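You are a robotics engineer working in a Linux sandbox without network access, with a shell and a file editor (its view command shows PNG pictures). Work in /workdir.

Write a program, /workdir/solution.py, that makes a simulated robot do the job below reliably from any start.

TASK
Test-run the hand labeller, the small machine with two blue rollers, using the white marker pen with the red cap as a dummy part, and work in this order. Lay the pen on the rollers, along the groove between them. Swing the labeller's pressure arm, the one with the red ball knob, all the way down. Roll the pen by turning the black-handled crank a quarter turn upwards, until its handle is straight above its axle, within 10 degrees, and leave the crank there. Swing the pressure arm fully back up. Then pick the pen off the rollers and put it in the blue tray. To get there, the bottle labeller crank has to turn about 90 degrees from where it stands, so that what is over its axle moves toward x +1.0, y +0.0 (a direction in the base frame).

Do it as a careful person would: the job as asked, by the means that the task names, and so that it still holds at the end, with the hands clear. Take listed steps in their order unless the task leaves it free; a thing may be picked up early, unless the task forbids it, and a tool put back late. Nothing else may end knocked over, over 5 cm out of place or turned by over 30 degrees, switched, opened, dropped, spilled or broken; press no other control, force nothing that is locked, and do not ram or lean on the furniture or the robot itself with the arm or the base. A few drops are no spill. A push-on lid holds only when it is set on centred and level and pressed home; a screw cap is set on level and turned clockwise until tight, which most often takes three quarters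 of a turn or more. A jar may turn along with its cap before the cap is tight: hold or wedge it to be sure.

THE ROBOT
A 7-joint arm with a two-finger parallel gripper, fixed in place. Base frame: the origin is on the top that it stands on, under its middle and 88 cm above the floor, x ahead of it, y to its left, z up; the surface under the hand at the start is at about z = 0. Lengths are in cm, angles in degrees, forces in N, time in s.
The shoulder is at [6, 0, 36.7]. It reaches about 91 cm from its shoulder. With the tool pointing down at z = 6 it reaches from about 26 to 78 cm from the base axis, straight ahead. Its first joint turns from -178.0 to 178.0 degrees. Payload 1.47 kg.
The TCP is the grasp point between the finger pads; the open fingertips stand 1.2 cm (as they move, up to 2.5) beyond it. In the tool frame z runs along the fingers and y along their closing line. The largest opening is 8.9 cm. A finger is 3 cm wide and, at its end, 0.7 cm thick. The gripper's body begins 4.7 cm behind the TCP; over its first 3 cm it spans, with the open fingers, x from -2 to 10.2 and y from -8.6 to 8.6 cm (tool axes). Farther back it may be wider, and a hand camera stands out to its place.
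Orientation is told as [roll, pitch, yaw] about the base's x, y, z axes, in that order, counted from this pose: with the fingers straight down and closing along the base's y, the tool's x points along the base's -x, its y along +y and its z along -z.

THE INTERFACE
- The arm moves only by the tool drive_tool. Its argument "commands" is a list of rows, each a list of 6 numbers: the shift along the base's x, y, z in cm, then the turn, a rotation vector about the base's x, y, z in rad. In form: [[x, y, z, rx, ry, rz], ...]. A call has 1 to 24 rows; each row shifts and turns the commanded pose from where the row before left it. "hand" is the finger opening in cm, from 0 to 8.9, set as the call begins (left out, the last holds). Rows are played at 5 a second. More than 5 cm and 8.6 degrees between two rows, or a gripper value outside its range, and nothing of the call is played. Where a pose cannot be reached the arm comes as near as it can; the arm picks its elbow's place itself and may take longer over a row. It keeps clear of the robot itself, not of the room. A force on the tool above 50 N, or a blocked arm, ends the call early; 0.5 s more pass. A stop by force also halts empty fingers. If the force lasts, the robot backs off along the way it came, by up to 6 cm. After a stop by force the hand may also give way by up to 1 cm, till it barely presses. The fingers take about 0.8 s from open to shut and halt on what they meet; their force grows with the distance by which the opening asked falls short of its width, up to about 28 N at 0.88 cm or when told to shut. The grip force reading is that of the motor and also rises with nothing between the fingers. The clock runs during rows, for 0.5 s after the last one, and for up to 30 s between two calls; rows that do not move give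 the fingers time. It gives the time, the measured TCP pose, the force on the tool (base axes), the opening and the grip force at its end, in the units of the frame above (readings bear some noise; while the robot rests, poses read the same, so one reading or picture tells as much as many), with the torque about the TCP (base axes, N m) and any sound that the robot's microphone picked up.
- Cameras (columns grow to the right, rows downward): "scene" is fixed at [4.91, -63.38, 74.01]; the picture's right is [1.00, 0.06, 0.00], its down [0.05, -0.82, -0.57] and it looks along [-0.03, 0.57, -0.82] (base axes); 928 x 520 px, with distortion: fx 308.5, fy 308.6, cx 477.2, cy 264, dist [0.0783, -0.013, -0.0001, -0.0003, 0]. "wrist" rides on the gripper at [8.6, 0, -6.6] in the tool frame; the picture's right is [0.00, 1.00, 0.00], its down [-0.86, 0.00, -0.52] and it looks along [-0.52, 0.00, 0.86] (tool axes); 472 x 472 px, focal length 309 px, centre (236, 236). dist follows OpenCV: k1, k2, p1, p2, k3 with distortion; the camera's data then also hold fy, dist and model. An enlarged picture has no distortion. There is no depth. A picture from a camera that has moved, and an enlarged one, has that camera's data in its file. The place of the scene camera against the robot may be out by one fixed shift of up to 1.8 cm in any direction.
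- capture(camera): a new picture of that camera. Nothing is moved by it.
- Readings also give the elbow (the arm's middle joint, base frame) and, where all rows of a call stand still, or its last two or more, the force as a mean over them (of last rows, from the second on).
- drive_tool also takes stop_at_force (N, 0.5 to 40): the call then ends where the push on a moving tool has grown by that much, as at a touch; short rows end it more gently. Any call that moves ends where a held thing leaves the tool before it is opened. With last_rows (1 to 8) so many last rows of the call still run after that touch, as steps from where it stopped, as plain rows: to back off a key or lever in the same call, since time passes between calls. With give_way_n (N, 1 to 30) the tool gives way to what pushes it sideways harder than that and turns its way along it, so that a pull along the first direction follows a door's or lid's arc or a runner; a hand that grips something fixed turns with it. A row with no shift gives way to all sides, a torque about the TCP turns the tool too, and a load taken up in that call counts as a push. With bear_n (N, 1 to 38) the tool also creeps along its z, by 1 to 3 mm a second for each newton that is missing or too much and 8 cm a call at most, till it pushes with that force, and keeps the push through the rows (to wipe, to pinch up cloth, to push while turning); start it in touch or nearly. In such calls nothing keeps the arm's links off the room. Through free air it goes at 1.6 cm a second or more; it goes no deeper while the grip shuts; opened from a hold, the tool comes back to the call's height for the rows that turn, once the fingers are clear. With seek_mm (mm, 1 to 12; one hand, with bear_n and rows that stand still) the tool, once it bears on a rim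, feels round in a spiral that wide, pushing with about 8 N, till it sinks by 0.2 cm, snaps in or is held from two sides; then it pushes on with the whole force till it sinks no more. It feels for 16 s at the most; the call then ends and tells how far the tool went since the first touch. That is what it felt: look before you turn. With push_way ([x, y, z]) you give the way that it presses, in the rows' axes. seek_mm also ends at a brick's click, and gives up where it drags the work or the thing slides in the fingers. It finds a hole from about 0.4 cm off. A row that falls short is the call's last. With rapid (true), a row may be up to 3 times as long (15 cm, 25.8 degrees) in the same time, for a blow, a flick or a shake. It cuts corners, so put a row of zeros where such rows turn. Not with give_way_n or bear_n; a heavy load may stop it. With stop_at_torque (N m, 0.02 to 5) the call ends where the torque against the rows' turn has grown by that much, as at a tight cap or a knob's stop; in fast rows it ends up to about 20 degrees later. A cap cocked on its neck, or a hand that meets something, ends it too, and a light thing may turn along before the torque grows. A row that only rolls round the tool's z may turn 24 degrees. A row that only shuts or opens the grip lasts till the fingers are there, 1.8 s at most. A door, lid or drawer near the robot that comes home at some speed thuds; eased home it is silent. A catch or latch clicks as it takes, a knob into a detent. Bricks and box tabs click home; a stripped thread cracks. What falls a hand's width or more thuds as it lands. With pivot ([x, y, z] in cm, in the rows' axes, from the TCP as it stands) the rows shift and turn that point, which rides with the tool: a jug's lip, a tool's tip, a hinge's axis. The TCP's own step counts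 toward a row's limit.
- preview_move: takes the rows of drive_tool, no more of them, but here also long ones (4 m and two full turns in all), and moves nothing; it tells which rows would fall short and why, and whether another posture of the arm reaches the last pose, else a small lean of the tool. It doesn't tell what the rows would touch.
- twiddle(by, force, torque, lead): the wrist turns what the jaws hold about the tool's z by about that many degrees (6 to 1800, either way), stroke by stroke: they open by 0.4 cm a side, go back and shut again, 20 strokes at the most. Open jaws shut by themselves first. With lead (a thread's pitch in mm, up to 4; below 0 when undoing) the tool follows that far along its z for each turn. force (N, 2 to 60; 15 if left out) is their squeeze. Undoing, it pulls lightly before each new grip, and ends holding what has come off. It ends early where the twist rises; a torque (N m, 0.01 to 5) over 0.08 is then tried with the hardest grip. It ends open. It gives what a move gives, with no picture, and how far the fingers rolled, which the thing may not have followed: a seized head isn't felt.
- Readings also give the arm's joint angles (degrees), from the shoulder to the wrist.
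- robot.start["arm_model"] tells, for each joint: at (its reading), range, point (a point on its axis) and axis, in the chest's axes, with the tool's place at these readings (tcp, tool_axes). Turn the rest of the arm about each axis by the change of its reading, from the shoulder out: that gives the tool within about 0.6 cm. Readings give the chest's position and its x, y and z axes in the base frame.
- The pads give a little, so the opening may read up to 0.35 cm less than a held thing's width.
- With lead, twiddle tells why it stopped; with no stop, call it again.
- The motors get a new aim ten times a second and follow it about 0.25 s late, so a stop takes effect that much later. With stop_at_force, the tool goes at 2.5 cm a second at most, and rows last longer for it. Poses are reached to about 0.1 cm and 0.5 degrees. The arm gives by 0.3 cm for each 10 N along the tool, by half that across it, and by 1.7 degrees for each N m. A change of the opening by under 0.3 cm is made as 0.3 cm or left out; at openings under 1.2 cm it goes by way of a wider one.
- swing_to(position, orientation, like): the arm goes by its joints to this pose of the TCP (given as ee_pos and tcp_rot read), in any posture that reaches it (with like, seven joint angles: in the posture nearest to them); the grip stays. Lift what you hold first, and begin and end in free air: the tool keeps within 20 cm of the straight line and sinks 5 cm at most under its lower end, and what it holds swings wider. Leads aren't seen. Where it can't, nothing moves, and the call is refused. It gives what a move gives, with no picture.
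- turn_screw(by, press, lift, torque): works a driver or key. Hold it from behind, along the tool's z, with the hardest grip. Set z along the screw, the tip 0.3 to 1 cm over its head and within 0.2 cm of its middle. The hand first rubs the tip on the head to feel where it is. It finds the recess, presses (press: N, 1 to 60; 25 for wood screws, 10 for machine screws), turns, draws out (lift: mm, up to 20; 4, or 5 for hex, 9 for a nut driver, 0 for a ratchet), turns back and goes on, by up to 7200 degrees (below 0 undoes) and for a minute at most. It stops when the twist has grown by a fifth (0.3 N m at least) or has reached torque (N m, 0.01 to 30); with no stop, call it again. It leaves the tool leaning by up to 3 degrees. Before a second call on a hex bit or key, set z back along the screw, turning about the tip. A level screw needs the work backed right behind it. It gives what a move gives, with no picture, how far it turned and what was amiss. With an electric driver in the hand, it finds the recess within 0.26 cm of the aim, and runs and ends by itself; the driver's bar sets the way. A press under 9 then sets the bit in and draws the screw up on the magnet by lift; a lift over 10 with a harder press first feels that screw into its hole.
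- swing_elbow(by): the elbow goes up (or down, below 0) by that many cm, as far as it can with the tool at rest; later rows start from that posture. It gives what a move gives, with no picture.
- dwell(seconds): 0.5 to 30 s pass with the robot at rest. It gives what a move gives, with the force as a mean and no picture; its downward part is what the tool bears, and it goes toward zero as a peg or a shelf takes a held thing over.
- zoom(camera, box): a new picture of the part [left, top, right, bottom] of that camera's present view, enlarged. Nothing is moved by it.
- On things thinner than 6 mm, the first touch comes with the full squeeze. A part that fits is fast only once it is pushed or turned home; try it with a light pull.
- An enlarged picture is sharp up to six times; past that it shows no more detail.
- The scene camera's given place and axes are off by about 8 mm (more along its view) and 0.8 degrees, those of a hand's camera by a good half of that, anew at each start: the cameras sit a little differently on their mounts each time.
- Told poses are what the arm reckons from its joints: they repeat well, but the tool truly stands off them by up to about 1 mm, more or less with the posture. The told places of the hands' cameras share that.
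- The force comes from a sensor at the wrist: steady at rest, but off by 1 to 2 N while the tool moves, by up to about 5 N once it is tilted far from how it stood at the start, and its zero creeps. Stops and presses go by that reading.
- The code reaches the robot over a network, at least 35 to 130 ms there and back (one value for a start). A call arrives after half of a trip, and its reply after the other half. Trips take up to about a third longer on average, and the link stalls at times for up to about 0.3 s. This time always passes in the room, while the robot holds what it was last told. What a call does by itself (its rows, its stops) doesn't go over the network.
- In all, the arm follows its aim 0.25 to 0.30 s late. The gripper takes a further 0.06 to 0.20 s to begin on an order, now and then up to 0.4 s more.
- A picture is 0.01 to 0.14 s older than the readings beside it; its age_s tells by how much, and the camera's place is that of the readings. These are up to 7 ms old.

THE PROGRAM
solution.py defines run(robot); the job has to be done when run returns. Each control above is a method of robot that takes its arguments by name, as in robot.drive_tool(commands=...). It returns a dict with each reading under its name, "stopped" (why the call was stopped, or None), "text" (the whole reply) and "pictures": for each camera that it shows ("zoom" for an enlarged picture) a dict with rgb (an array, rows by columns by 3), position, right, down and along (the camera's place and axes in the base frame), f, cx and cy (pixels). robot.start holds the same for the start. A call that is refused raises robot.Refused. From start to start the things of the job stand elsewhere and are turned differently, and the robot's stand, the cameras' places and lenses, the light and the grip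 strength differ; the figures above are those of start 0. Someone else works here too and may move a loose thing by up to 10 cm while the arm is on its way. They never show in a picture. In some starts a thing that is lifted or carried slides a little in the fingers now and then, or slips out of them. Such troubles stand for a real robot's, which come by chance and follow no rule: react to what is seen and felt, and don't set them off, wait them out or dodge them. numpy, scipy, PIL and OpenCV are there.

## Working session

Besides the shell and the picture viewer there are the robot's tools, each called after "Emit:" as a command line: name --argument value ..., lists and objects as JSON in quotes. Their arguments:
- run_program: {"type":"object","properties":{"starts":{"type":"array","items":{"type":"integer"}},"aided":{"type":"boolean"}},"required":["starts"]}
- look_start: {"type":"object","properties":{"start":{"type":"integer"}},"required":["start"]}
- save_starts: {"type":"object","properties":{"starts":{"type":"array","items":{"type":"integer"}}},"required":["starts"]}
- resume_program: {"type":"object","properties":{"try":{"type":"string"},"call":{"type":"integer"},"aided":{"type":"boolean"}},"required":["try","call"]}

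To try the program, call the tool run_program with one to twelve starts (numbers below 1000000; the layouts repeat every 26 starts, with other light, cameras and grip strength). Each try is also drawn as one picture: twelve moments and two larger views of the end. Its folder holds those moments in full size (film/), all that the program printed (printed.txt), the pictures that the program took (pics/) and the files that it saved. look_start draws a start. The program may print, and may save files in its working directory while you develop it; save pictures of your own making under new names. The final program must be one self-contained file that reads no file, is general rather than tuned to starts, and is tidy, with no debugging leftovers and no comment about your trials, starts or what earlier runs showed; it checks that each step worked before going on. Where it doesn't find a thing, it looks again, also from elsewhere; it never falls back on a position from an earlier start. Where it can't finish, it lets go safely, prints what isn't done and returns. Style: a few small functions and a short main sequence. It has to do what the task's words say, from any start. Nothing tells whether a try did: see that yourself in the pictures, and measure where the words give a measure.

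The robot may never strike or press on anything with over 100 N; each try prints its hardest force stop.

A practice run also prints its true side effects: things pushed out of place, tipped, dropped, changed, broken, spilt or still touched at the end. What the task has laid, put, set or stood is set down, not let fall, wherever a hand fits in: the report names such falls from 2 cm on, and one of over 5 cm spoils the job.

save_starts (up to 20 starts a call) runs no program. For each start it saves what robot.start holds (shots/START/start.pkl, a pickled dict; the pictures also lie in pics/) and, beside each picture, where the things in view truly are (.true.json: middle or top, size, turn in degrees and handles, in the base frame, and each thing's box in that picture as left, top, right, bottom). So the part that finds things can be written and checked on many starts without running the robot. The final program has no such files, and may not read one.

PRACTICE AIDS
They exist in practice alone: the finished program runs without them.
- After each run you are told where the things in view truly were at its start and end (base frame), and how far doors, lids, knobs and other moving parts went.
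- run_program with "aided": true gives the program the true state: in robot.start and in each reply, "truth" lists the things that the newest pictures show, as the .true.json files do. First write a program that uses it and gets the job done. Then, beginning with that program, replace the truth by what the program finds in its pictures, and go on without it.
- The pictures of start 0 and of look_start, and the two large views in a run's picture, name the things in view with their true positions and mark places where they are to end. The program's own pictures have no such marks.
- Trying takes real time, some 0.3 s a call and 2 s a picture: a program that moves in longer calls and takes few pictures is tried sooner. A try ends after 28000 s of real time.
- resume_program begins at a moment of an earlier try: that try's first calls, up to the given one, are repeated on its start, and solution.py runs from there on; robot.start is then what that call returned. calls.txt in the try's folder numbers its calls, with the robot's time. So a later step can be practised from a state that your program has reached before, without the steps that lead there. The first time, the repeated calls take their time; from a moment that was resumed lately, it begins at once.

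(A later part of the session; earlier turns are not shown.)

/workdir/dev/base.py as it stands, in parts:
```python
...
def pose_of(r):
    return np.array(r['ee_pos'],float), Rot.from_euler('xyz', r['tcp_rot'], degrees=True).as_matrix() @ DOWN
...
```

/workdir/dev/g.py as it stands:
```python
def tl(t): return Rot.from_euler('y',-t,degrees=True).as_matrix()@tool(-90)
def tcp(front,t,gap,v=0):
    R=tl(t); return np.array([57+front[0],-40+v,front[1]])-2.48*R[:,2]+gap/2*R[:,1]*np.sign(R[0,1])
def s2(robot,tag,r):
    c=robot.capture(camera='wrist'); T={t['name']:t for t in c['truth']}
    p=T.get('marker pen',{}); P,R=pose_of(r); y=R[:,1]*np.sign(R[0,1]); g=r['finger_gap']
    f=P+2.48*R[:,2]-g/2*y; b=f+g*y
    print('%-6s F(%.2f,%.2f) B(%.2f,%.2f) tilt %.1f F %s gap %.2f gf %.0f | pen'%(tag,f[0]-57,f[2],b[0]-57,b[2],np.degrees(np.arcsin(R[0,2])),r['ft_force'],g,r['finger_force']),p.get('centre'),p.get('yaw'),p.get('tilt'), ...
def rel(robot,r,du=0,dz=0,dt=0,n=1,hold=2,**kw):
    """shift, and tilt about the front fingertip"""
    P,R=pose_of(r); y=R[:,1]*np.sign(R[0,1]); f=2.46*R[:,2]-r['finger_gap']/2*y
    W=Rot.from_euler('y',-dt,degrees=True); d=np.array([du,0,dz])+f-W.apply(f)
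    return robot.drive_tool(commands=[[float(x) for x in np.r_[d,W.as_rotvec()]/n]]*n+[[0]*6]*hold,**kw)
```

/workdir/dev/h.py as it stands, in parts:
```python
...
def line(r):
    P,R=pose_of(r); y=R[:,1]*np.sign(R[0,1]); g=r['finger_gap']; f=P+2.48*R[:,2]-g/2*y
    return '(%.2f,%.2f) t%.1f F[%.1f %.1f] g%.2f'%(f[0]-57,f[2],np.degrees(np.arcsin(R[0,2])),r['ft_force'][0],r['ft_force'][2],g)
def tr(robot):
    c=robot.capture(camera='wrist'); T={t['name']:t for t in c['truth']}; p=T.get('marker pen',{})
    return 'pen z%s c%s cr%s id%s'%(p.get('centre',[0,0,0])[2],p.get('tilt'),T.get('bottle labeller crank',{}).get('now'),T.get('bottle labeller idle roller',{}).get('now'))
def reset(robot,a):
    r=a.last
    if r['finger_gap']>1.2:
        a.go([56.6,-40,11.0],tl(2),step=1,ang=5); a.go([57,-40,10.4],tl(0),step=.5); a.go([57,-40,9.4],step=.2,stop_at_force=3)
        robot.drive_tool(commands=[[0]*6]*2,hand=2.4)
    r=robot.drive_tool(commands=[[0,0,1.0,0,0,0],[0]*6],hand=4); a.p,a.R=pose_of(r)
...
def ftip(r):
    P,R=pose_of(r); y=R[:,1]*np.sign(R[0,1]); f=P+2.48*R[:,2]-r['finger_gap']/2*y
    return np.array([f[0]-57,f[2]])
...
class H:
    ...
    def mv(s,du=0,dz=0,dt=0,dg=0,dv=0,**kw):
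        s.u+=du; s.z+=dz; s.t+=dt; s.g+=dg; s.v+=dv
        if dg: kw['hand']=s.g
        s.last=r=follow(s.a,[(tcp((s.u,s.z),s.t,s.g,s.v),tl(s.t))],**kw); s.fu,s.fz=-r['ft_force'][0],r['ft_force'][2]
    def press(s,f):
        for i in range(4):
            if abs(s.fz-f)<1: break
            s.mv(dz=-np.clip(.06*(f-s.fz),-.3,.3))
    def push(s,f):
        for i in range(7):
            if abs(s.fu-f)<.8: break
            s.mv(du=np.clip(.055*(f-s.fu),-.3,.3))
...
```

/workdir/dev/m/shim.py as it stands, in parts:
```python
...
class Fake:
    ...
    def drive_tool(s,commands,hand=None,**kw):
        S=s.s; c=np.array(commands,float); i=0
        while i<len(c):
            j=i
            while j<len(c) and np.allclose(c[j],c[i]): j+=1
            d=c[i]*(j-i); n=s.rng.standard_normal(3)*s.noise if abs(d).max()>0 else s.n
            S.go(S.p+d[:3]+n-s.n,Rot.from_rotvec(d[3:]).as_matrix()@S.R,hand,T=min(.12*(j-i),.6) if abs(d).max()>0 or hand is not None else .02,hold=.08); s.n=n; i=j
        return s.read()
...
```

```bash
cd /workdir; cat >> dev/h.py <<'E'
def attempt5(robot,g=3.0,t0=2,t1=6,press=4.5,push=10,keep=6,slide=-1.5,e=(0,0),v0=.5,log=False):
    h=H(robot,g,t0,u=-1.2+e[0],z=8.2+e[1],v=v0); out=[]
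    def note(tag,l=False): out.append(tag+line(h.last)+(' '+tr(robot) if log and l else ''))
    if log: out.append(tr(robot))
    h.mv(dz=-1.3,step=.3); h.press(press); note(''); h.mv(du=.4); h.push(push); note('',1)
    o=ftip(h.last)-[-.66,7.02]
    if t1>t0: h.mv(dt=t1-t0,dz=.05*(h.fz-3.5),du=.045*(keep-h.fu)); note('tilt')
    if slide: h.mv(dv=slide,step=.3); note('slide')
    h.mv(-.1+o[0]-h.u,7.3+o[1]-h.z,8-h.t); note('low'); r=h.last
    ok=np.hypot(h.fu,h.fz)<2.5
    if ok: h.a.last=r=robot.drive_tool(commands=[[0]*6]*2,hand=0)
    ok=1.4<r['finger_gap']<2
    print('OK  ' if ok else 'FAIL',g,t0,t1,press,push,slide,e,'|'.join(out),'close %.2f'%r['finger_gap'])
    h.a.p,h.a.R=pose_of(r)
    if r['finger_gap']>2: r['finger_gap']=0
    reset(robot,h.a); robot.start.update(robot.dwell(seconds=.5))
    return ok
E
cat dev/base.py dev/g.py dev/h.py > solution.py; cat >> solution.py <<'E'
def run(robot):
    r=robot.dwell(seconds=0.5); robot.start.update(r)
    for kw in (dict(),dict(),dict(t1=0),dict(t1=0),dict(slide=1.5,v0=-1.5),dict(press=7),dict(t0=1.2),dict(t0=3),dict(g=3.2),dict(g=2.8),dict(push=6),dict(e=(.2,0))):
        attempt5(robot,log=True,**kw)
E
```

```text
(no output)
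```

Emit:
resume_program --try "008_start0" --call 63 --aided true

```text
start 0: the program ran to its end; ended at 300 s after 183 calls; force stops 0; side effects: labeller idler was changed; picture: runs/031_start0/film.png
truly, at the start (base frame, cm): marker pen middle [40.2, -47.2, 0.9], turned -12.0 degrees; bottle labeller rollers top [57.0, -40.0, 6.7], turned -90.0 degrees; bottle labeller pressure arm middle [64.2, -40.0, 20.6], turned to -0.0 degrees (shut 0.0, open 85.0); bottle labeller crank middle [54.0, -43.8, 6.0], turned to 90.0 degrees (shut 0.0, open 360.0); catch tray middle [6.2, -68.1, 2.5], turned 158.0 degrees; bottle cap middle [28.0, -30.0, 9.3], turned -61.0 degrees; bottle cap middle [20.0, -21.0, 9.3], turned 155.0 degrees; pill bottle middle [20.0, -39.0, 4.9], turned -40.0 degrees; vial crimper lever middle [52.8, -17.4, 30.0], turned to -0.0 degrees (shut 0.0, open 70.0); pill bottle middle [28.0, -30.0, 4.9], turned -61.0 degrees
truly, at the end (base frame, cm): marker pen middle [57.0, -40.4, 6.6], turned 90.0 degrees; bottle labeller rollers top [57.0, -40.0, 6.7], turned -90.0 degrees; bottle labeller pressure arm middle [64.2, -40.0, 20.6], turned to -0.0 degrees (shut 0.0, open 85.0); bottle labeller crank middle [54.9, -43.8, 6.9], turned to 178.1 degrees (shut 0.0, open 360.0); catch tray middle [6.2, -68.1, 2.5], turned 158.0 degrees; bottle labeller idle roller middle [59.1, -40.0, 6.0], turned to -450.5 degrees (shut 0.0, open 360.0); label roll middle [71.5, -40.0, 5.0], turned 144.0 degrees; desiccant canister middle [36.0, -25.4, 1.0], turned 16.0 degrees; syrup filler stroke dial middle [70.5, -66.9, 9.0], turned to 90.0 degrees (shut 0.0, open 180.0); vial crimper ram middle [54.5, -11.0, 16.6], slid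 to -0.0 (shut 0.0, open 4.5); desiccant canister middle [36.1, -20.9, 1.0], turned -162.0 degrees; bottle cap middle [28.0, -30.0, 9.3], turned -61.0 degrees; pill bottle middle [28.0, -30.0, 4.9], turned -61.0 degrees; desiccant canister middle [35.8, -16.5, 1.0], turned -107.0 degrees; pill bottle middle [20.0, -39.0, 4.9], turned -40.0 degrees; bottle cap middle [20.0, -21.0, 9.3], turned 155.0 degrees
truly, parts that move: bottle labeller pressure arm turns from 0 (shut) to 85 (open) degrees: -0 at the start, -0 to -0 on the way, -0 at the end; bottle labeller crank turns from 0 (shut) to 360 (open) degrees: 90 at the start, 90 to 178.2 on the way, 178.1 at the end; vial crimper lever turns from 0 (shut) to 70 (open) degrees: -0 at the start, -0 to -0 on the way, -0 at the end; bottle labeller idle roller turns from 0 (shut) to 360 (open) degrees: -72.8 at the start, -474 to -72.8 on the way, -450.5 at the end; syrup filler stroke dial turns from 0 (shut) to 180 (open) degrees: 90 at the start, 90 to 90 on the way, 90 at the end; vial crimper ram slides from 0 (shut) to 45 (open) mm: -0 at the start, -0 to -0 on the way, -0 at the end
5.9] g3.23 pen z6.9 c101 cr178.2 id-344.1|slide(-0.67,6.97) t1.9 F[-12.8 9.3] g3.33|low(-0.56,7.11) t7.3 F[-7.3 3.1] g3.16 close 3.16
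FAIL 3.0 2 6 4.5 10 1.5 (0, 0) pen z6.6 c100 cr178.1 id-338.7|(-1.12,7.22) t2.0 F[-1.1 4.7] g2.99|(-0.65,7.06) t1.6 F[-9.6 5.7] g3.16 pen z6.8 c75 cr178.1 id-364.5|tilt(-0.69,7.03) t5.5 F[-6.0 2.9] g3.09|slide(-0.67,7.07) t5.6 F[-4.3 2.2] g3.03|low(-0.51,7.33) t7.5 F[-5.4 2.3] g3.09 close 3.09
FAIL 3.0 2 6 7 10 -1.5 (0, 0) pen z6.6 c92 cr178.1 id-365.5|(-0.90,7.16) t2.3 F[-0.2 7.2] g2.99|(-0.67,7.09) t1.6 F[-10.5 10.9] g3.16 pen z6.8 c71 cr178.2 id-390.9|tilt(-0.71,7.06) t5.5 F[-3.2 2.9] g2.99|slide(-0.68,7.05) t5.4 F[-5.6 5.4] g3.09|low(-0.62,7.15) t7.2 F[-8.6 3.1] g3.13 close 3.13
FAIL 3.0 1.2 6 4.5 10 -1.5 (0, 0) pen z6.6 c76 cr178.2 id-397.5|(-1.08,7.23) t1.6 F[-0.7 3.7] g3.03|(-0.71,7.08) t1.5 F[-11.3 7.2] g3.20 pen z6.7 c70 cr178.2 id-417.5|tilt(-0.72,7.12) t5.7 F[-5.2 3.4] g3.13|slide(-0.67,7.12) t5.8 F[-3.2 2.4] g3.09|low(-0.51,7.30) t7.6 F[-5.9 2.7] g3.13 close 3.13
FAIL 3.0 3 6 4.5 10 -1.5 (0, 0) pen z6.7 c73 cr178.1 id-433.5|(-1.12,7.20) t3.0 F[-0.8 4.3] g3.03|(-0.69,7.05) t2.2 F[-9.5 6.0] g3.20 pen z6.6 c76 cr178.2 id-427.0|tilt(-0.70,7.07) t5.5 F[-7.0 4.1] g3.13|slide(-0.64,7.09) t5.6 F[-4.9 4.2] g3.13|low(-0.50,7.25) t7.2 F[-5.8 2.9] g3.13 close 3.13
FAIL 3.2 2 6 4.5 10 -1.5 (0, 0) pen z6.6 c88 cr178.2 id-421.1|(-1.15,7.17) t1.8 F[-1.5 4.3] g3.23|(-0.73,6.99) t1.7 F[-10.2 6.6] g3.37 pen z6.6 c88 cr178.2 id-422.7|tilt(-0.72,7.05) t5.5 F[-5.3 3.2] g3.33|slide(-0.62,7.05) t5.5 F[-5.1 4.2] g3.26|low(-0.56,7.18) t7.2 F[-4.8 2.3] g3.26 close 3.26
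FAIL 2.8 2 6 4.5 10 -1.5 (0, 0) pen z6.6 c95 cr178.2 id-428.7|(-1.14,7.20) t2.0 F[-1.9 5.1] g2.86|(-0.72,7.16) t1.2 F[-10.0 7.4] g3.03 pen z6.8 c76 cr178.2 id-452.9|tilt(-0.75,7.11) t5.2 F[-6.2 4.1] g2.92|slide(-0.62,7.11) t5.2 F[-6.2 3.8] g2.89|low(-0.42,7.47) t7.3 F[-3.4 1.9] g2.86 close 2.86
FAIL 3.0 2 6 4.5 6 -1.5 (0, 0) pen z6.7 c74 cr178.2 id-460.4|(-1.15,7.23) t1.9 F[-1.5 3.7] g2.99|(-0.75,7.16) t1.5 F[-6.0 5.7] g3.09 pen z6.7 c67 cr178.1 id-473.8|tilt(-0.75,7.13) t5.4 F[-4.0 3.5] g3.03|slide(-0.70,7.06) t5.4 F[-3.7 3.9] g3.03|low(-0.21,7.53) t7.9 F[-0.2 0.3] g2.96 close 0.00
FAIL 3.0 2 6 4.5 10 -1.5 (0.2, 0) pen z6.6 c91 cr178.1 id-453.8|(-0.84,7.18) t2.3 F[-0.4 3.9] g2.99|(-0.67,7.06) t1.6 F[-9.6 7.8] g3.16 pen z6.6 c91 cr178.1 id-455.1|tilt(-0.70,7.11) t5.3 F[-4.2 2.8] g3.09|slide(-0.54,7.16) t5.3 F[-3.6 3.2] g3.03|low(-0.32,7.44) t7.8 F[-3.6 3.1] g3.03 close 3.03
```

```bash
cd /workdir; cat runs/031*/printed.txt | sed 's/ cr17[78].[0-9]//g' | head -6
```

```text
FAIL 3.0 2 6 4.5 10 -1.5 (0, 0) pen z6.9 c99 id-72.8|(-1.05,7.20) t2.1 F[-0.6 4.4] g2.96|(-0.64,7.08) t1.5 F[-9.9 5.8] g3.13 pen z7.0 c119 id-99.0|tilt(-0.67,7.08) t5.4 F[-5.6 2.3] g3.03|slide(-0.67,7.03) t5.1 F[-8.8 5.2] g3.13|low(-0.53,7.35) t7.2 F[-7.8 3.6] g3.09 close 3.09
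FAIL 3.0 2 6 4.5 10 -1.5 (0, 0) pen z6.9 c131 id-109.3|(-1.18,7.21) t1.8 F[0.1 3.6] g2.99|(-0.73,7.09) t1.4 F[-9.6 5.3] g3.20 pen z6.9 c153 id-129.4|tilt(-0.74,7.07) t5.0 F[-4.4 3.0] g3.09|slide(-0.68,7.05) t5.3 F[-5.2 3.9] g3.09|low(-0.49,7.32) t7.2 F[-4.3 2.4] g3.03 close 3.03
OK   3.0 2 0 4.5 10 -1.5 (0, 0) pen z6.8 c143 id-127.9|(-1.10,7.20) t2.2 F[-1.2 5.0] g2.99|(-0.30,6.92) t2.9 F[-3.7 2.5] g3.03 pen z7.6 c146 id-213.3|slide(-0.10,6.73) t3.6 F[-7.0 1.6] g2.99|low(0.25,7.18) t8.0 F[-0.2 -0.1] g2.96 close 1.67
FAIL 3.0 2 0 4.5 10 -1.5 (0, 0) pen z6.7 c124 id-318.9|(-1.15,7.19) t1.9 F[-1.1 4.5] g3.03|(-0.67,7.00) t1.7 F[-10.6 5.9] g3.23 pen z6.9 c101 id-344.1|slide(-0.67,6.97) t1.9 F[-12.8 9.3] g3.33|low(-0.56,7.11) t7.3 F[-7.3 3.1] g3.16 close 3.16
FAIL 3.0 2 6 4.5 10 1.5 (0, 0) pen z6.6 c100 id-338.7|(-1.12,7.22) t2.0 F[-1.1 4.7] g2.99|(-0.65,7.06) t1.6 F[-9.6 5.7] g3.16 pen z6.8 c75 id-364.5|tilt(-0.69,7.03) t5.5 F[-6.0 2.9] g3.09|slide(-0.67,7.07) t5.6 F[-4.3 2.2] g3.03|low(-0.51,7.33) t7.5 F[-5.4 2.3] g3.09 close 3.09
FAIL 3.0 2 6 7 10 -1.5 (0, 0) pen z6.6 c92 id-365.5|(-0.90,7.16) t2.3 F[-0.2 7.2] g2.99|(-0.67,7.09) t1.6 F[-10.5 10.9] g3.16 pen z6.8 c71 id-390.9|tilt(-0.71,7.06) t5.5 F[-3.2 2.9] g2.99|slide(-0.68,7.05) t5.4 F[-5.6 5.4] g3.09|low(-0.62,7.15) t7.2 F[-8.6 3.1] g3.13 close 3.13
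```

```bash
cd /workdir; ls; ls dev runs | head -80; cat dev/base.py dev/g.py
```

```text
dev
pics
runs
shots
solution.py
start0
tab.py
dev:
base.py
crop.py
g.py
geo.py
h.py
m
mos.py
t1.py
t2.py

runs:
002_start1
004_start0
005_start0
006_start0
007_start0
008_start0
009_start0
010_start0
011_start0
012_start0
013_start0
014_start0
015_start0
016_start0
017_start0
018_start0
019_start0
020_start0
021_start0
022_start0
023_start0
024_start0
025_start0
026_start0
027_start0
028_start0
029_start0
030_start0
031_start0
import numpy as np, cv2, pickle
from scipy.spatial.transform import Rotation as Rot
DOWN = np.diag([-1.0, 1.0, -1.0])
def pose_of(r):
    return np.array(r['ee_pos'],float), Rot.from_euler('xyz', r['tcp_rot'], degrees=True).as_matrix() @ DOWN
def rpy(R): return Rot.from_matrix(R @ DOWN).as_euler('xyz', degrees=True)
def ori(roll,pitch,yaw): return Rot.from_euler('xyz',[roll,pitch,yaw],degrees=True).as_matrix()@DOWN
class Arm:
    def __init__(s, robot):
        s.r=robot; s.last=robot.start; s.p,s.R=pose_of(robot.start)
    def go(s,p,R=None,step=4.0,ang=7.5,**kw):
        R=s.R if R is None else R
        p=np.array(p,float); d=p-s.p; w=Rot.from_matrix(R@s.R.T).as_rotvec()
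        n=int(max(1,np.ceil(np.linalg.norm(d)/step),np.ceil(np.degrees(np.linalg.norm(w))/ang)))
        row=[float(x) for x in np.r_[d,w]/n]
        while n>0:
            k=min(n,24); n-=k
            s.last=s.r.drive_tool(commands=[row]*k,**kw)
            if s.last['stopped']:
                s.p,s.R=pose_of(s.last); return s.last
            if 'out of reach' in s.last['text']:
                print('SHORT',s.last['ee_pos']); s.p,s.R=pose_of(s.last); return s.last
        s.p,s.R=p,R
        return s.last
def truth(r,name):
    for t in r['truth']:
        if t['name']==name: return t

def proj(p,X):
    d=np.atleast_2d(X)-p['position']; z=d@p['along']
    return np.stack([p['cx']+p['f']*(d@p['right'])/z,p['cy']+p['f']*(d@p['down'])/z],1)
def brief(r):
    return 't %.1f p %s rot %s F %s T %s gap %.2f gf %.1f stop %s'%(r['time'],r['ee_pos'],r['tcp_rot'],r['ft_force'],r['wrist_torque'],r['finger_gap'],r['finger_force'],(r['stopped'] or '')[:30])
def tool(xdir, lean=0.0):
    """camera side toward xdir (deg), fingers leaning toward that side"""
    a=np.radians(xdir); l=np.radians(lean); h=np.array([np.cos(a),np.sin(a),0]); up=np.array([0,0,1.])
    z=np.sin(l)*h-np.cos(l)*up; x=np.cos(l)*h+np.sin(l)*up
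    return np.stack([x,np.cross(z,x),z],1)
def show(robot,tag,names=('marker pen',)):
    r=robot.capture(camera='wrist')
    print(tag,[{k:v for k,v in t.items() if k in('centre','yaw','tilt','now','foot_top_z')} for t in r['truth'] if t['name'] in names])
    return r
def path(a,pts,**kw):
    rows=[]; p=a.p
    for q in pts: rows.append([float(x) for x in np.array(q)-p]+[0,0,0]); p=np.array(q)
    a.last=a.r.drive_tool(commands=rows,**kw)
    if a.last['stopped']: a.p=pose_of(a.last)[0]
    else: a.p=p
    return a.last
def knob(d):
    t=np.radians(d); return np.array([64.2+3.7*np.cos(t)-11*np.sin(t),-40,13.4+3.7*np.sin(t)+11*np.cos(t)])
def crank(d,v=-14.5):
    t=np.radians(d); return np.array([54.9-4.5*np.cos(t),-40+v,6+4.5*np.sin(t)])
ALL=('marker pen','bottle labeller pressure arm','bottle labeller crank')
def short(r): return 'p %s F %s gap %.2f gf %.0f %s'%(r['ee_pos'],r['ft_force'],r['finger_gap'],r['finger_force'],(r['stopped'] or '')[17:40])
def st(robot,tag,r=None):
    c=robot.capture(camera='wrist'); T={t['name']:t for t in c['truth']}
    p=T.get('marker pen',{}); 
    print(tag,short(r or c),(r or c)['wrist_torque'],(r or c)['tcp_rot'][:2],'| pen',p.get('centre'),p.get('yaw'),p.get('tilt'),'crank',T.get('bottle labeller crank',{}).get('now'),'arm',T.get('bottle labeller pressure arm',{}).get('now'),'idle',T.get('bottle labeller idle roller',{}).get('now'))
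def tl(t): return Rot.from_euler('y',-t,degrees=True).as_matrix()@tool(-90)
def tcp(front,t,gap,v=0):
    R=tl(t); return np.array([57+front[0],-40+v,front[1]])-2.48*R[:,2]+gap/2*R[:,1]*np.sign(R[0,1])
def s2(robot,tag,r):
    c=robot.capture(camera='wrist'); T={t['name']:t for t in c['truth']}
    p=T.get('marker pen',{}); P,R=pose_of(r); y=R[:,1]*np.sign(R[0,1]); g=r['finger_gap']
    f=P+2.48*R[:,2]-g/2*y; b=f+g*y
    print('%-6s F(%.2f,%.2f) B(%.2f,%.2f) tilt %.1f F %s gap %.2f gf %.0f | pen'%(tag,f[0]-57,f[2],b[0]-57,b[2],np.degrees(np.arcsin(R[0,2])),r['ft_force'],g,r['finger_force']),p.get('centre'),p.get('yaw'),p.get('tilt'),'cr',T.get('bottle labeller crank',{}).get('now'),'idle',T.get('bottle labeller idle roller',{}).get('now'))
def rel(robot,r,du=0,dz=0,dt=0,n=1,hold=2,**kw):
    """shift, and tilt about the front fingertip"""
    P,R=pose_of(r); y=R[:,1]*np.sign(R[0,1]); f=2.46*R[:,2]-r['finger_gap']/2*y
    W=Rot.from_euler('y',-dt,degrees=True); d=np.array([du,0,dz])+f-W.apply(f)
    return robot.drive_tool(commands=[[float(x) for x in np.r_[d,W.as_rotvec()]/n]]*n+[[0]*6]*hold,**kw)
```

```bash
cd /workdir; cat dev/h.py; cat dev/geo.py; cat tab.py; python tab.py | head -60
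```

```text
def follow(a,pts,step=.15,ang=1.5,hold=1,**kw):
    rows=[]; p,R=a.p,a.R
    for q,Q in pts:
        d=np.array(q)-p; w=Rot.from_matrix(Q@R.T).as_rotvec()
        n=int(max(1,np.ceil(np.linalg.norm(d)/step),np.ceil(np.degrees(np.linalg.norm(w))/ang)))
        rows+=[[float(x) for x in np.r_[d,w]/n]]*n; p,R=np.array(q),Q
    rows+=[[0]*6]*hold
    for i in range(0,len(rows),24):
        a.last=a.r.drive_tool(commands=rows[i:i+24],**kw)
        if a.last['stopped']:
            a.p,a.R=pose_of(a.last); return a.last
    a.p,a.R=p,R
    return a.last
def line(r):
    P,R=pose_of(r); y=R[:,1]*np.sign(R[0,1]); g=r['finger_gap']; f=P+2.48*R[:,2]-g/2*y
    return '(%.2f,%.2f) t%.1f F[%.1f %.1f] g%.2f'%(f[0]-57,f[2],np.degrees(np.arcsin(R[0,2])),r['ft_force'][0],r['ft_force'][2],g)
def tr(robot):
    c=robot.capture(camera='wrist'); T={t['name']:t for t in c['truth']}; p=T.get('marker pen',{})
    return 'pen z%s c%s cr%s id%s'%(p.get('centre',[0,0,0])[2],p.get('tilt'),T.get('bottle labeller crank',{}).get('now'),T.get('bottle labeller idle roller',{}).get('now'))
def reset(robot,a):
    r=a.last
    if r['finger_gap']>1.2:
        a.go([56.6,-40,11.0],tl(2),step=1,ang=5); a.go([57,-40,10.4],tl(0),step=.5); a.go([57,-40,9.4],step=.2,stop_at_force=3)
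        robot.drive_tool(commands=[[0]*6]*2,hand=2.4)
    r=robot.drive_tool(commands=[[0,0,1.0,0,0,0],[0]*6],hand=4); a.p,a.R=pose_of(r)
def attempt(robot,a,way,g=3.0,e=(0,0,0),log=True):
    W=[(tcp((u+e[0],z+e[1]),t+e[2],g),tl(t+e[2])) for u,z,t in way]
    a.go(*W[0],hand=g); out=[]
    if log: out.append(tr(robot))
    r=follow(a,W[1:2],step=.3); out.append(line(r))
    r=follow(a,W[2:3]); out.append(line(r)+(' '+tr(robot) if log else ''))
    r=follow(a,W[3:4]); out.append(line(r))
    r=follow(a,W[4:]); out.append(line(r))
    a.last=r=robot.drive_tool(commands=[[0]*6]*2,hand=0)
    print('OK  ' if r['finger_gap']>1.4 else 'FAIL',g,e,' | '.join(out),'close %.2f'%r['finger_gap'])
    a.p,a.R=pose_of(r); reset(robot,a)
def ftip(r):
    P,R=pose_of(r); y=R[:,1]*np.sign(R[0,1]); f=P+2.48*R[:,2]-r['finger_gap']/2*y
    return np.array([f[0]-57,f[2]])
def attempt2(robot,a,g=3.0,t0=2,e=(0,0),push=10,press=4.5,log=False):
    def to(u,z,t,**kw):
        r=follow(a,[(tcp((u,z),t,g),tl(t))],**kw); return r,-r['ft_force'][0],r['ft_force'][2]
    out=[]; u,z=-1.25+e[0],6.9+e[1]
    a.go(tcp((u,8.2),t0,g),tl(t0),hand=g)
    r,fu,fz=to(u,z,t0,step=.3)
    for i in range(3):
        if abs(fz-press)<1.2: break
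        z-=np.clip(.06*(press-fz),-.3,.3); r,fu,fz=to(u,z,t0)
    out.append(line(r))
    u+=.4; r,fu,fz=to(u,z,t0)
    for i in range(6):
        if fu>push-1.5: break
        u+=min(.3,.055*(push-fu)); r,fu,fz=to(u,z,t0)
    out.append(line(r)+(' '+tr(robot) if log else ''))
    o=ftip(r)-[-.66,7.02]
    z=7.0+o[1]; t=8; r,fu,fz=to(u,z,t); out.append(line(r))
    ok=False
    for i in range(9):
        f=np.hypot(fu,fz); ph=np.arctan2(fz,fu)
        if f<1.2: break
        k=.04*(5-f); up=.15 if ph<np.radians(38) else .03
        u+=up*np.sin(ph)+k*np.cos(ph); z+=up*np.cos(ph)-k*np.sin(ph); t+=2.5
        r,fu,fz=to(u,z,t); out.append(line(r))
    r,fu,fz=to(-.1+o[0],7.35+o[1],8,ang=3); out.append('low '+line(r))
    if np.hypot(fu,fz)<2:
        a.last=r=robot.drive_tool(commands=[[0]*6]*2,hand=0)
    print('OK  ' if 1.4<r['finger_gap']<2 else 'FAIL',g,t0,e,push,press,' | '.join(out[:3]+['n%d'%i]+out[-3:]),'close %.2f'%r['finger_gap'])
    a.p,a.R=pose_of(r)
    if r['finger_gap']>2: r['finger_gap']=0
    reset(robot,a)
class H:
    def __init__(s,robot,g,t,u=-1.25,z=8.2,v=0):
        s.r=robot; s.a=Arm(robot); s.g,s.t,s.u,s.z,s.v=g,t,u,z,v; s.a.go(tcp((u,z),t,g,v),tl(t),hand=g)
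    def mv(s,du=0,dz=0,dt=0,dg=0,dv=0,**kw):
        s.u+=du; s.z+=dz; s.t+=dt; s.g+=dg; s.v+=dv
        if dg: kw['hand']=s.g
        s.last=r=follow(s.a,[(tcp((s.u,s.z),s.t,s.g,s.v),tl(s.t))],**kw); s.fu,s.fz=-r['ft_force'][0],r['ft_force'][2]
    def press(s,f):
        for i in range(4):
            if abs(s.fz-f)<1: break
            s.mv(dz=-np.clip(.06*(f-s.fz),-.3,.3))
    def push(s,f):
        for i in range(7):
            if abs(s.fu-f)<.8: break
            s.mv(du=np.clip(.055*(f-s.fu),-.3,.3))
    def log(s,tag): print('  ',tag,line(s.last),s.r.tr() if (type(s.r).__name__=='Fake') else tr(s.r))
def attempt3(robot,g=2.8,t0=1,press=9,soft=3,slide=-1.5,e=(0,0),v0=.5,log=False):
    h=H(robot,g,t0,u=-1.25+e[0],z=8.2+e[1],v=v0); out=[]
    def note(tag): out.append(tag+' '+line(h.last)+(' '+(robot.tr() if (type(robot).__name__=='Fake') else tr(robot)) if log else ''))
    h.mv(dz=-1.3,step=.3); h.press(4.5); h.mv(du=.4); h.push(8); h.press(press); note('seat')
    o=ftip(h.last)-[-.68,7.03]
    if soft:
        h.mv(du=-.05*(h.fu-soft),dz=.1); h.push(soft); note('soft')
        for i in range(3):
            h.mv(dt=1.7,dz=.06*max(0,h.fz-2)/(3-i)); h.push(soft)
    else: h.mv(dt=5,dz=.06*(h.fz-3))
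    note('tilt'); h.push(5)
    if slide: h.mv(dv=slide,step=.3); note('slide')
    h.mv(-.1+o[0]-h.u,7.3+o[1]-h.z,8-h.t); note('low'); r=h.last
    ok=np.hypot(h.fu,h.fz)<2.5
    if ok: h.a.last=r=robot.drive_tool(commands=[[0]*6]*2,hand=0)
    ok=1.4<r['finger_gap']<2
    if log!=None: print('OK  ' if ok else 'FAIL',g,t0,press,soft,slide,e,' | '.join(out),'close %.2f'%r['finger_gap'])
    if not (type(robot).__name__=='Fake'):
        h.a.p,h.a.R=pose_of(r)
        if r['finger_gap']>2: r['finger_gap']=0
        reset(robot,h.a); robot.start.update(robot.dwell(seconds=.5))
    return ok
WA=(2.46,[(-.9,6.5,2.6,0),(-.82,6.42,.45,0),(-.46,7.11,2.05,.33),(-.52,6.9,5.9,0)])
WB=(2.93,[(-.95,6.45,5.3,0),(-.7,6.65,2.4,0),(-.35,6.33,2.9,0),(-.05,6.57,4.9,0)])
def attempt4(robot,W,slide=-1.5,e=(0,0),v0=.5,log=False,de=(0,0,0)):
    g,way=W
    h=H(robot,g,7,u=-1.25+e[0],z=8.2+e[1],v=v0); out=[]
    def note(tag,l=False): out.append(tag+line(h.last)+(' '+(robot.tr() if (type(robot).__name__=='Fake') else tr(robot)) if log and l else ''))
    h.mv(dz=-1.3,step=.3); h.press(5); h.mv(du=.4); h.push(5); h.press(8); note('seat')
    o=ftip(h.last)-[-.72,7.05]+de[:2]
    for i,(u,z,t,dg) in enumerate(way):
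        h.mv(u+o[0]-h.u,z+o[1]-h.z,t+de[2]-h.t,dg,step=.2,hold=2 if dg else 1)
        if i: note('',i!=2)
    if slide: h.mv(dv=slide,step=.3); note('slide')
    h.mv(-.1+o[0]-h.u,7.3+o[1]-h.z,8-h.t); note('low'); r=h.last
    ok=np.hypot(h.fu,h.fz)<2.5
    if ok: h.a.last=r=robot.drive_tool(commands=[[0]*6]*2,hand=0)
    ok=1.4<r['finger_gap']<2
    if log!=None: print('OK  ' if ok else 'FAIL',g,slide,e,de,' | '.join(out),'close %.2f'%r['finger_gap'])
    if not (type(robot).__name__=='Fake'):
        h.a.p,h.a.R=pose_of(r)
        if r['finger_gap']>2: r['finger_gap']=0
        reset(robot,h.a); robot.start.update(robot.dwell(seconds=.5))
    return ok
def attempt5(robot,g=3.0,t0=2,t1=6,press=4.5,push=10,keep=6,slide=-1.5,e=(0,0),v0=.5,log=False):
    h=H(robot,g,t0,u=-1.2+e[0],z=8.2+e[1],v=v0); out=[]
    def note(tag,l=False): out.append(tag+line(h.last)+(' '+tr(robot) if log and l else ''))
    if log: out.append(tr(robot))
    h.mv(dz=-1.3,step=.3); h.press(press); note(''); h.mv(du=.4); h.push(push); note('',1)
    o=ftip(h.last)-[-.66,7.02]
    if t1>t0: h.mv(dt=t1-t0,dz=.05*(h.fz-3.5),du=.045*(keep-h.fu)); note('tilt')
    if slide: h.mv(dv=slide,step=.3); note('slide')
    h.mv(-.1+o[0]-h.u,7.3+o[1]-h.z,8-h.t); note('low'); r=h.last
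    ok=np.hypot(h.fu,h.fz)<2.5
    if ok: h.a.last=r=robot.drive_tool(commands=[[0]*6]*2,hand=0)
    ok=1.4<r['finger_gap']<2
    print('OK  ' if ok else 'FAIL',g,t0,t1,press,push,slide,e,'|'.join(out),'close %.2f'%r['finger_gap'])
    h.a.p,h.a.R=pose_of(r)
    if r['finger_gap']>2: r['finger_gap']=0
    reset(robot,h.a); robot.start.update(robot.dwell(seconds=.5))
    return ok
import numpy as np, cv2, pickle
def ray(p,px):
    x=(px[0]-p['cx'])/p['f']; y=(px[1]-p['cy'])/p.get('fy',p['f'])
    d=p['along']+x*p['right']+y*p['down']; return d/np.linalg.norm(d)
def proj(p,X):
    d=np.atleast_2d(X)-p['position']; z=d@p['along']
    return np.stack([p['cx']+p['f']*(d@p['right'])/z,p['cy']+p['f']*(d@p['down'])/z],1)
def tri(obs):
    A=np.zeros((3,3));b=np.zeros(3)
    for p,px in obs:
        d=ray(p,px);M=np.eye(3)-np.outer(d,d);A+=M;b+=M@p['position']
    X=np.linalg.solve(A,b)
    return X,[float(np.linalg.norm(proj(p,X)[0]-px).round(1)) for p,px in obs]
import json,pickle,sys,glob,os
import numpy as np
for s in sorted(int(x) for x in os.listdir('shots')):
    d=pickle.load(open(f'shots/{s}/start.pkl','rb'))
    th={}
    for c in('scene','wrist'):
        for t in json.load(open(f'shots/{s}/pics/000_{c}.true.json'))['things']: th.setdefault(t['name'],t)
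    p=d['pictures']['scene']
    g=lambda n,k: th.get(n,{}).get(k)
    print(s,'ee',d['ee_pos'],'pen',g('marker pen','centre'),g('marker pen','yaw'),'tray',g('catch tray','centre'),g('catch tray','yaw'),'rol',g('bottle labeller rollers','top'),g('bottle labeller rollers','yaw'),g('bottle labeller pressure arm','now'),g('bottle labeller crank','now'), d['joint angles'])
0 ee [19.04, -38.84, 45.72] pen [40.2, -47.2, 0.9] -12.0 tray [6.2, -68.1, 2.5] 158.0 rol [57.0, -40.0, 6.7] -90.0 -0.0 90.0 [-76.2, -13.1, 4.1, 109.3, 0.9, 83.8, 107.8]
1 ee [24.94, -43.06, 42.93] pen [34.3, -43.0, 0.9] 123.0 tray [17.9, -77.8, 2.5] 162.0 rol [57.0, -40.0, 6.7] -90.0 -0.0 90.0 [-67.0, -1.8, 0.7, 102.2, 0.0, 79.6, 113.7]
2 ee [11.3, 38.25, 43.08] pen [46.1, 43.9, 0.9] -25.0 tray [85.0, -3.4, 2.5] -22.0 rol [40.0, 57.0, 6.7] 0.0 -0.0 90.0 [75.1, -18.2, 5.8, 118.3, 2.0, 79.7, -99.6]
3 ee [33.62, -31.79, 41.97] pen [31.1, -41.4, 0.9] -59.0 tray [24.4, -73.8, 2.5] -93.0 rol [57.0, -40.0, 6.7] -90.0 -0.0 90.0 [-40.8, -11.4, -7.4, 113.8, -1.5, 77.5, 132.3]
4 ee [5.1, -44.58, 46.36] pen [32.6, -44.9, 0.9] 13.0 tray [12.0, -65.6, 2.5] -179.0 rol [57.0, -40.0, 6.7] -90.0 -0.0 90.0 [-93.4, -6.0, 2.1, 101.1, 0.2, 84.9, 88.6]
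5 ee [19.46, -34.53, 42.78] pen [43.2, -42.3, 0.9] 67.0 tray [24.5, -72.6, 2.5] 158.0 rol [57.0, -40.0, 6.7] -90.0 -0.0 90.0 [-74.4, -21.1, 4.7, 121.2, 1.7, 79.9, 109.6]
6 ee [4.54, -35.57, 39.65] pen [32.7, -45.6, 0.9] 70.0 tray [4.2, -66.0, 2.5] 35.0 rol [57.0, -40.0, 6.7] -90.0 -0.0 90.0 [-99.3, -24.1, 5.8, 128.7, 2.5, 75.2, 85.3]
7 ee [34.83, -30.31, 41.87] pen [34.6, -41.5, 0.9] -47.0 tray [24.6, -62.7, 2.5] -28.0 rol [57.0, -40.0, 6.7] -90.0 -0.0 90.0 [-50.7, -11.9, 3.8, 114.4, 0.8, 77.5, 132.8]
8 ee [36.0, 19.29, 41.32] pen [62.4, 14.0, 0.9] -48.0 tray [32.0, 16.1, 2.5] -68.0 rol [82.7, 2.1, 6.7] -135.0 -0.0 90.0 [78.3, -30.8, -35.4, 125.4, -17.5, 81.0, -130.1]
9 ee [6.89, -49.91, 45.37] pen [30.4, -42.3, 0.9] -48.0 tray [8.0, -72.6, 2.5] 135.0 rol [57.0, -40.0, 6.7] -90.0 -0.0 90.0 [-87.7, 4.4, -1.4, 91.0, 0.1, 84.6, 91.0]
10 ee [45.56, -11.29, 41.27] pen [31.0, -44.5, 0.9] 116.0 tray [22.4, -69.9, 2.5] 87.0 rol [57.0, -40.0, 6.7] -90.0 -0.0 90.0 [-51.0, -15.6, 30.7, 116.6, 8.1, 77.1, 157.0]
11 ee [-0.68, -38.64, 37.78] pen [36.0, -46.4, 0.9] 32.0 tray [21.7, -69.3, 2.5] 122.0 rol [57.0, -40.0, 6.7] -90.0 -0.0 90.0 [-105.6, -16.6, 5.1, 125.5, 1.5, 71.0, 78.8]
12 ee [43.79, -14.91, 47.89] pen [41.9, -47.1, 0.9] 133.0 tray [-0.7, -77.3, 2.5] 24.0 rol [57.0, -40.0, 6.7] -90.0 -0.0 90.0 [-44.8, -14.0, 19.7, 105.6, 4.7, 87.7, 154.2]
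13 ee [1.98, -42.47, 45.51] pen [41.7, -44.4, 0.9] 46.0 tray [21.6, -58.4, 2.5] -78.0 rol [57.0, -40.0, 6.7] -90.0 -0.0 90.0 [-98.4, -9.9, 2.7, 106.5, 0.4, 83.3, 84.2]
14 ee [36.92, -12.84, 43.84] pen [36.1, -41.7, 0.9] -32.0 tray [26.4, -72.4, 2.5] -107.0 rol [57.0, -40.0, 6.7] -90.0 -0.0 90.0 [-93.3, -48.5, 45.0, 122.5, 32.1, 95.2, 123.4]
15 ee [44.84, -11.32, 43.45] pen [35.9, -42.8, 0.9] 102.0 tray [2.6, -76.5, 2.5] 3.0 rol [57.0, -40.0, 6.7] -90.0 -0.0 90.0 [-43.1, -15.8, 23.0, 114.2, 6.2, 80.5, 158.1]
16 ee [44.9, -16.05, 48.1] pen [63.4, 15.4, 0.9] 27.0 tray [28.4, 12.9, 2.5] 166.0 rol [82.7, 2.1, 6.7] -135.0 -0.0 90.0 [-57.1, -12.1, 30.1, 102.5, 6.0, 88.0, 152.3]
17 ee [28.27, -42.55, 41.66] pen [40.5, -42.4, 0.9] 128.0 tray [19.6, -58.2, 2.5] -149.0 rol [57.0, -40.0, 6.7] -90.0 -0.0 90.0 [-61.4, 0.0, -1.0, 102.1, 0.1, 77.7, 117.6]
18 ee [12.19, -36.99, 41.89] pen [40.9, -44.6, 0.9] -136.0 tray [14.0, -73.1, 2.5] 110.0 rol [57.0, -40.0, 6.7] -90.0 -0.0 90.0 [-83.9, -20.3, 2.8, 122.2, 1.0, 78.2, 98.6]
19 ee [36.06, -28.99, 41.96] pen [55.8, -4.1, 0.9] 111.0 tray [45.5, -48.4, 2.5] -104.0 rol [68.6, 12.0, 6.7] -45.0 -0.0 90.0 [-50.1, -12.0, 5.5, 114.4, 1.2, 77.6, 135.0]
20 ee [45.66, -10.7, 44.19] pen [33.5, -43.2, 0.9] -26.0 tray None None rol [57.0, -40.0, 6.7] -90.0 -0.0 90.0 [-50.8, -15.6, 30.6, 111.7, 7.9, 82.0, 157.7]
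21 ee [-1.98, -48.4, 41.36] pen [32.2, -46.3, 0.9] -91.0 tray [10.1, -79.1, 2.5] -20.0 rol [57.0, -40.0, 6.7] -90.0 -0.0 90.0 [-98.4, 1.9, -1.0, 100.5, 0.0, 77.4, 80.6]
22 ee [38.68, -4.93, 43.68] pen [31.9, -45.4, 0.9] -134.0 tray [13.1, -75.5, 2.5] 63.0 rol [57.0, -40.0, 6.7] -90.0 -0.0 90.0 [-93.9, -61.5, 46.8, 121.8, 41.6, 105.1, 126.2]
23 ee [40.48, -12.76, 48.29] pen [42.4, -46.3, 0.9] -102.0 tray [3.8, -74.2, 2.5] 45.0 rol [57.0, -40.0, 6.7] -90.0 -0.0 90.0 [-42.9, -21.6, 17.5, 111.5, 6.4, 89.1, 153.4]
24 ee [42.34, 23.56, 45.92] pen [40.1, 56.5, 0.9] -172.0 tray [4.7, 34.7, 2.5] 47.0 rol [57.0, 60.0, 6.7] -90.0 -0.0 90.0 [38.3, -8.5, -4.8, 104.4, -0.7, 84.2, -146.4]
25 ee [26.12, -30.9, 43.32] pen [40.1, -42.7, 0.9] 15.0 tray [20.8, -66.6, 2.5] -156.0 rol [57.0, -40.0, 6.7] -90.0 -0.0 90.0 [-62.1, -21.5, 4.2, 120.7, 1.6, 80.7, 121.6]
```

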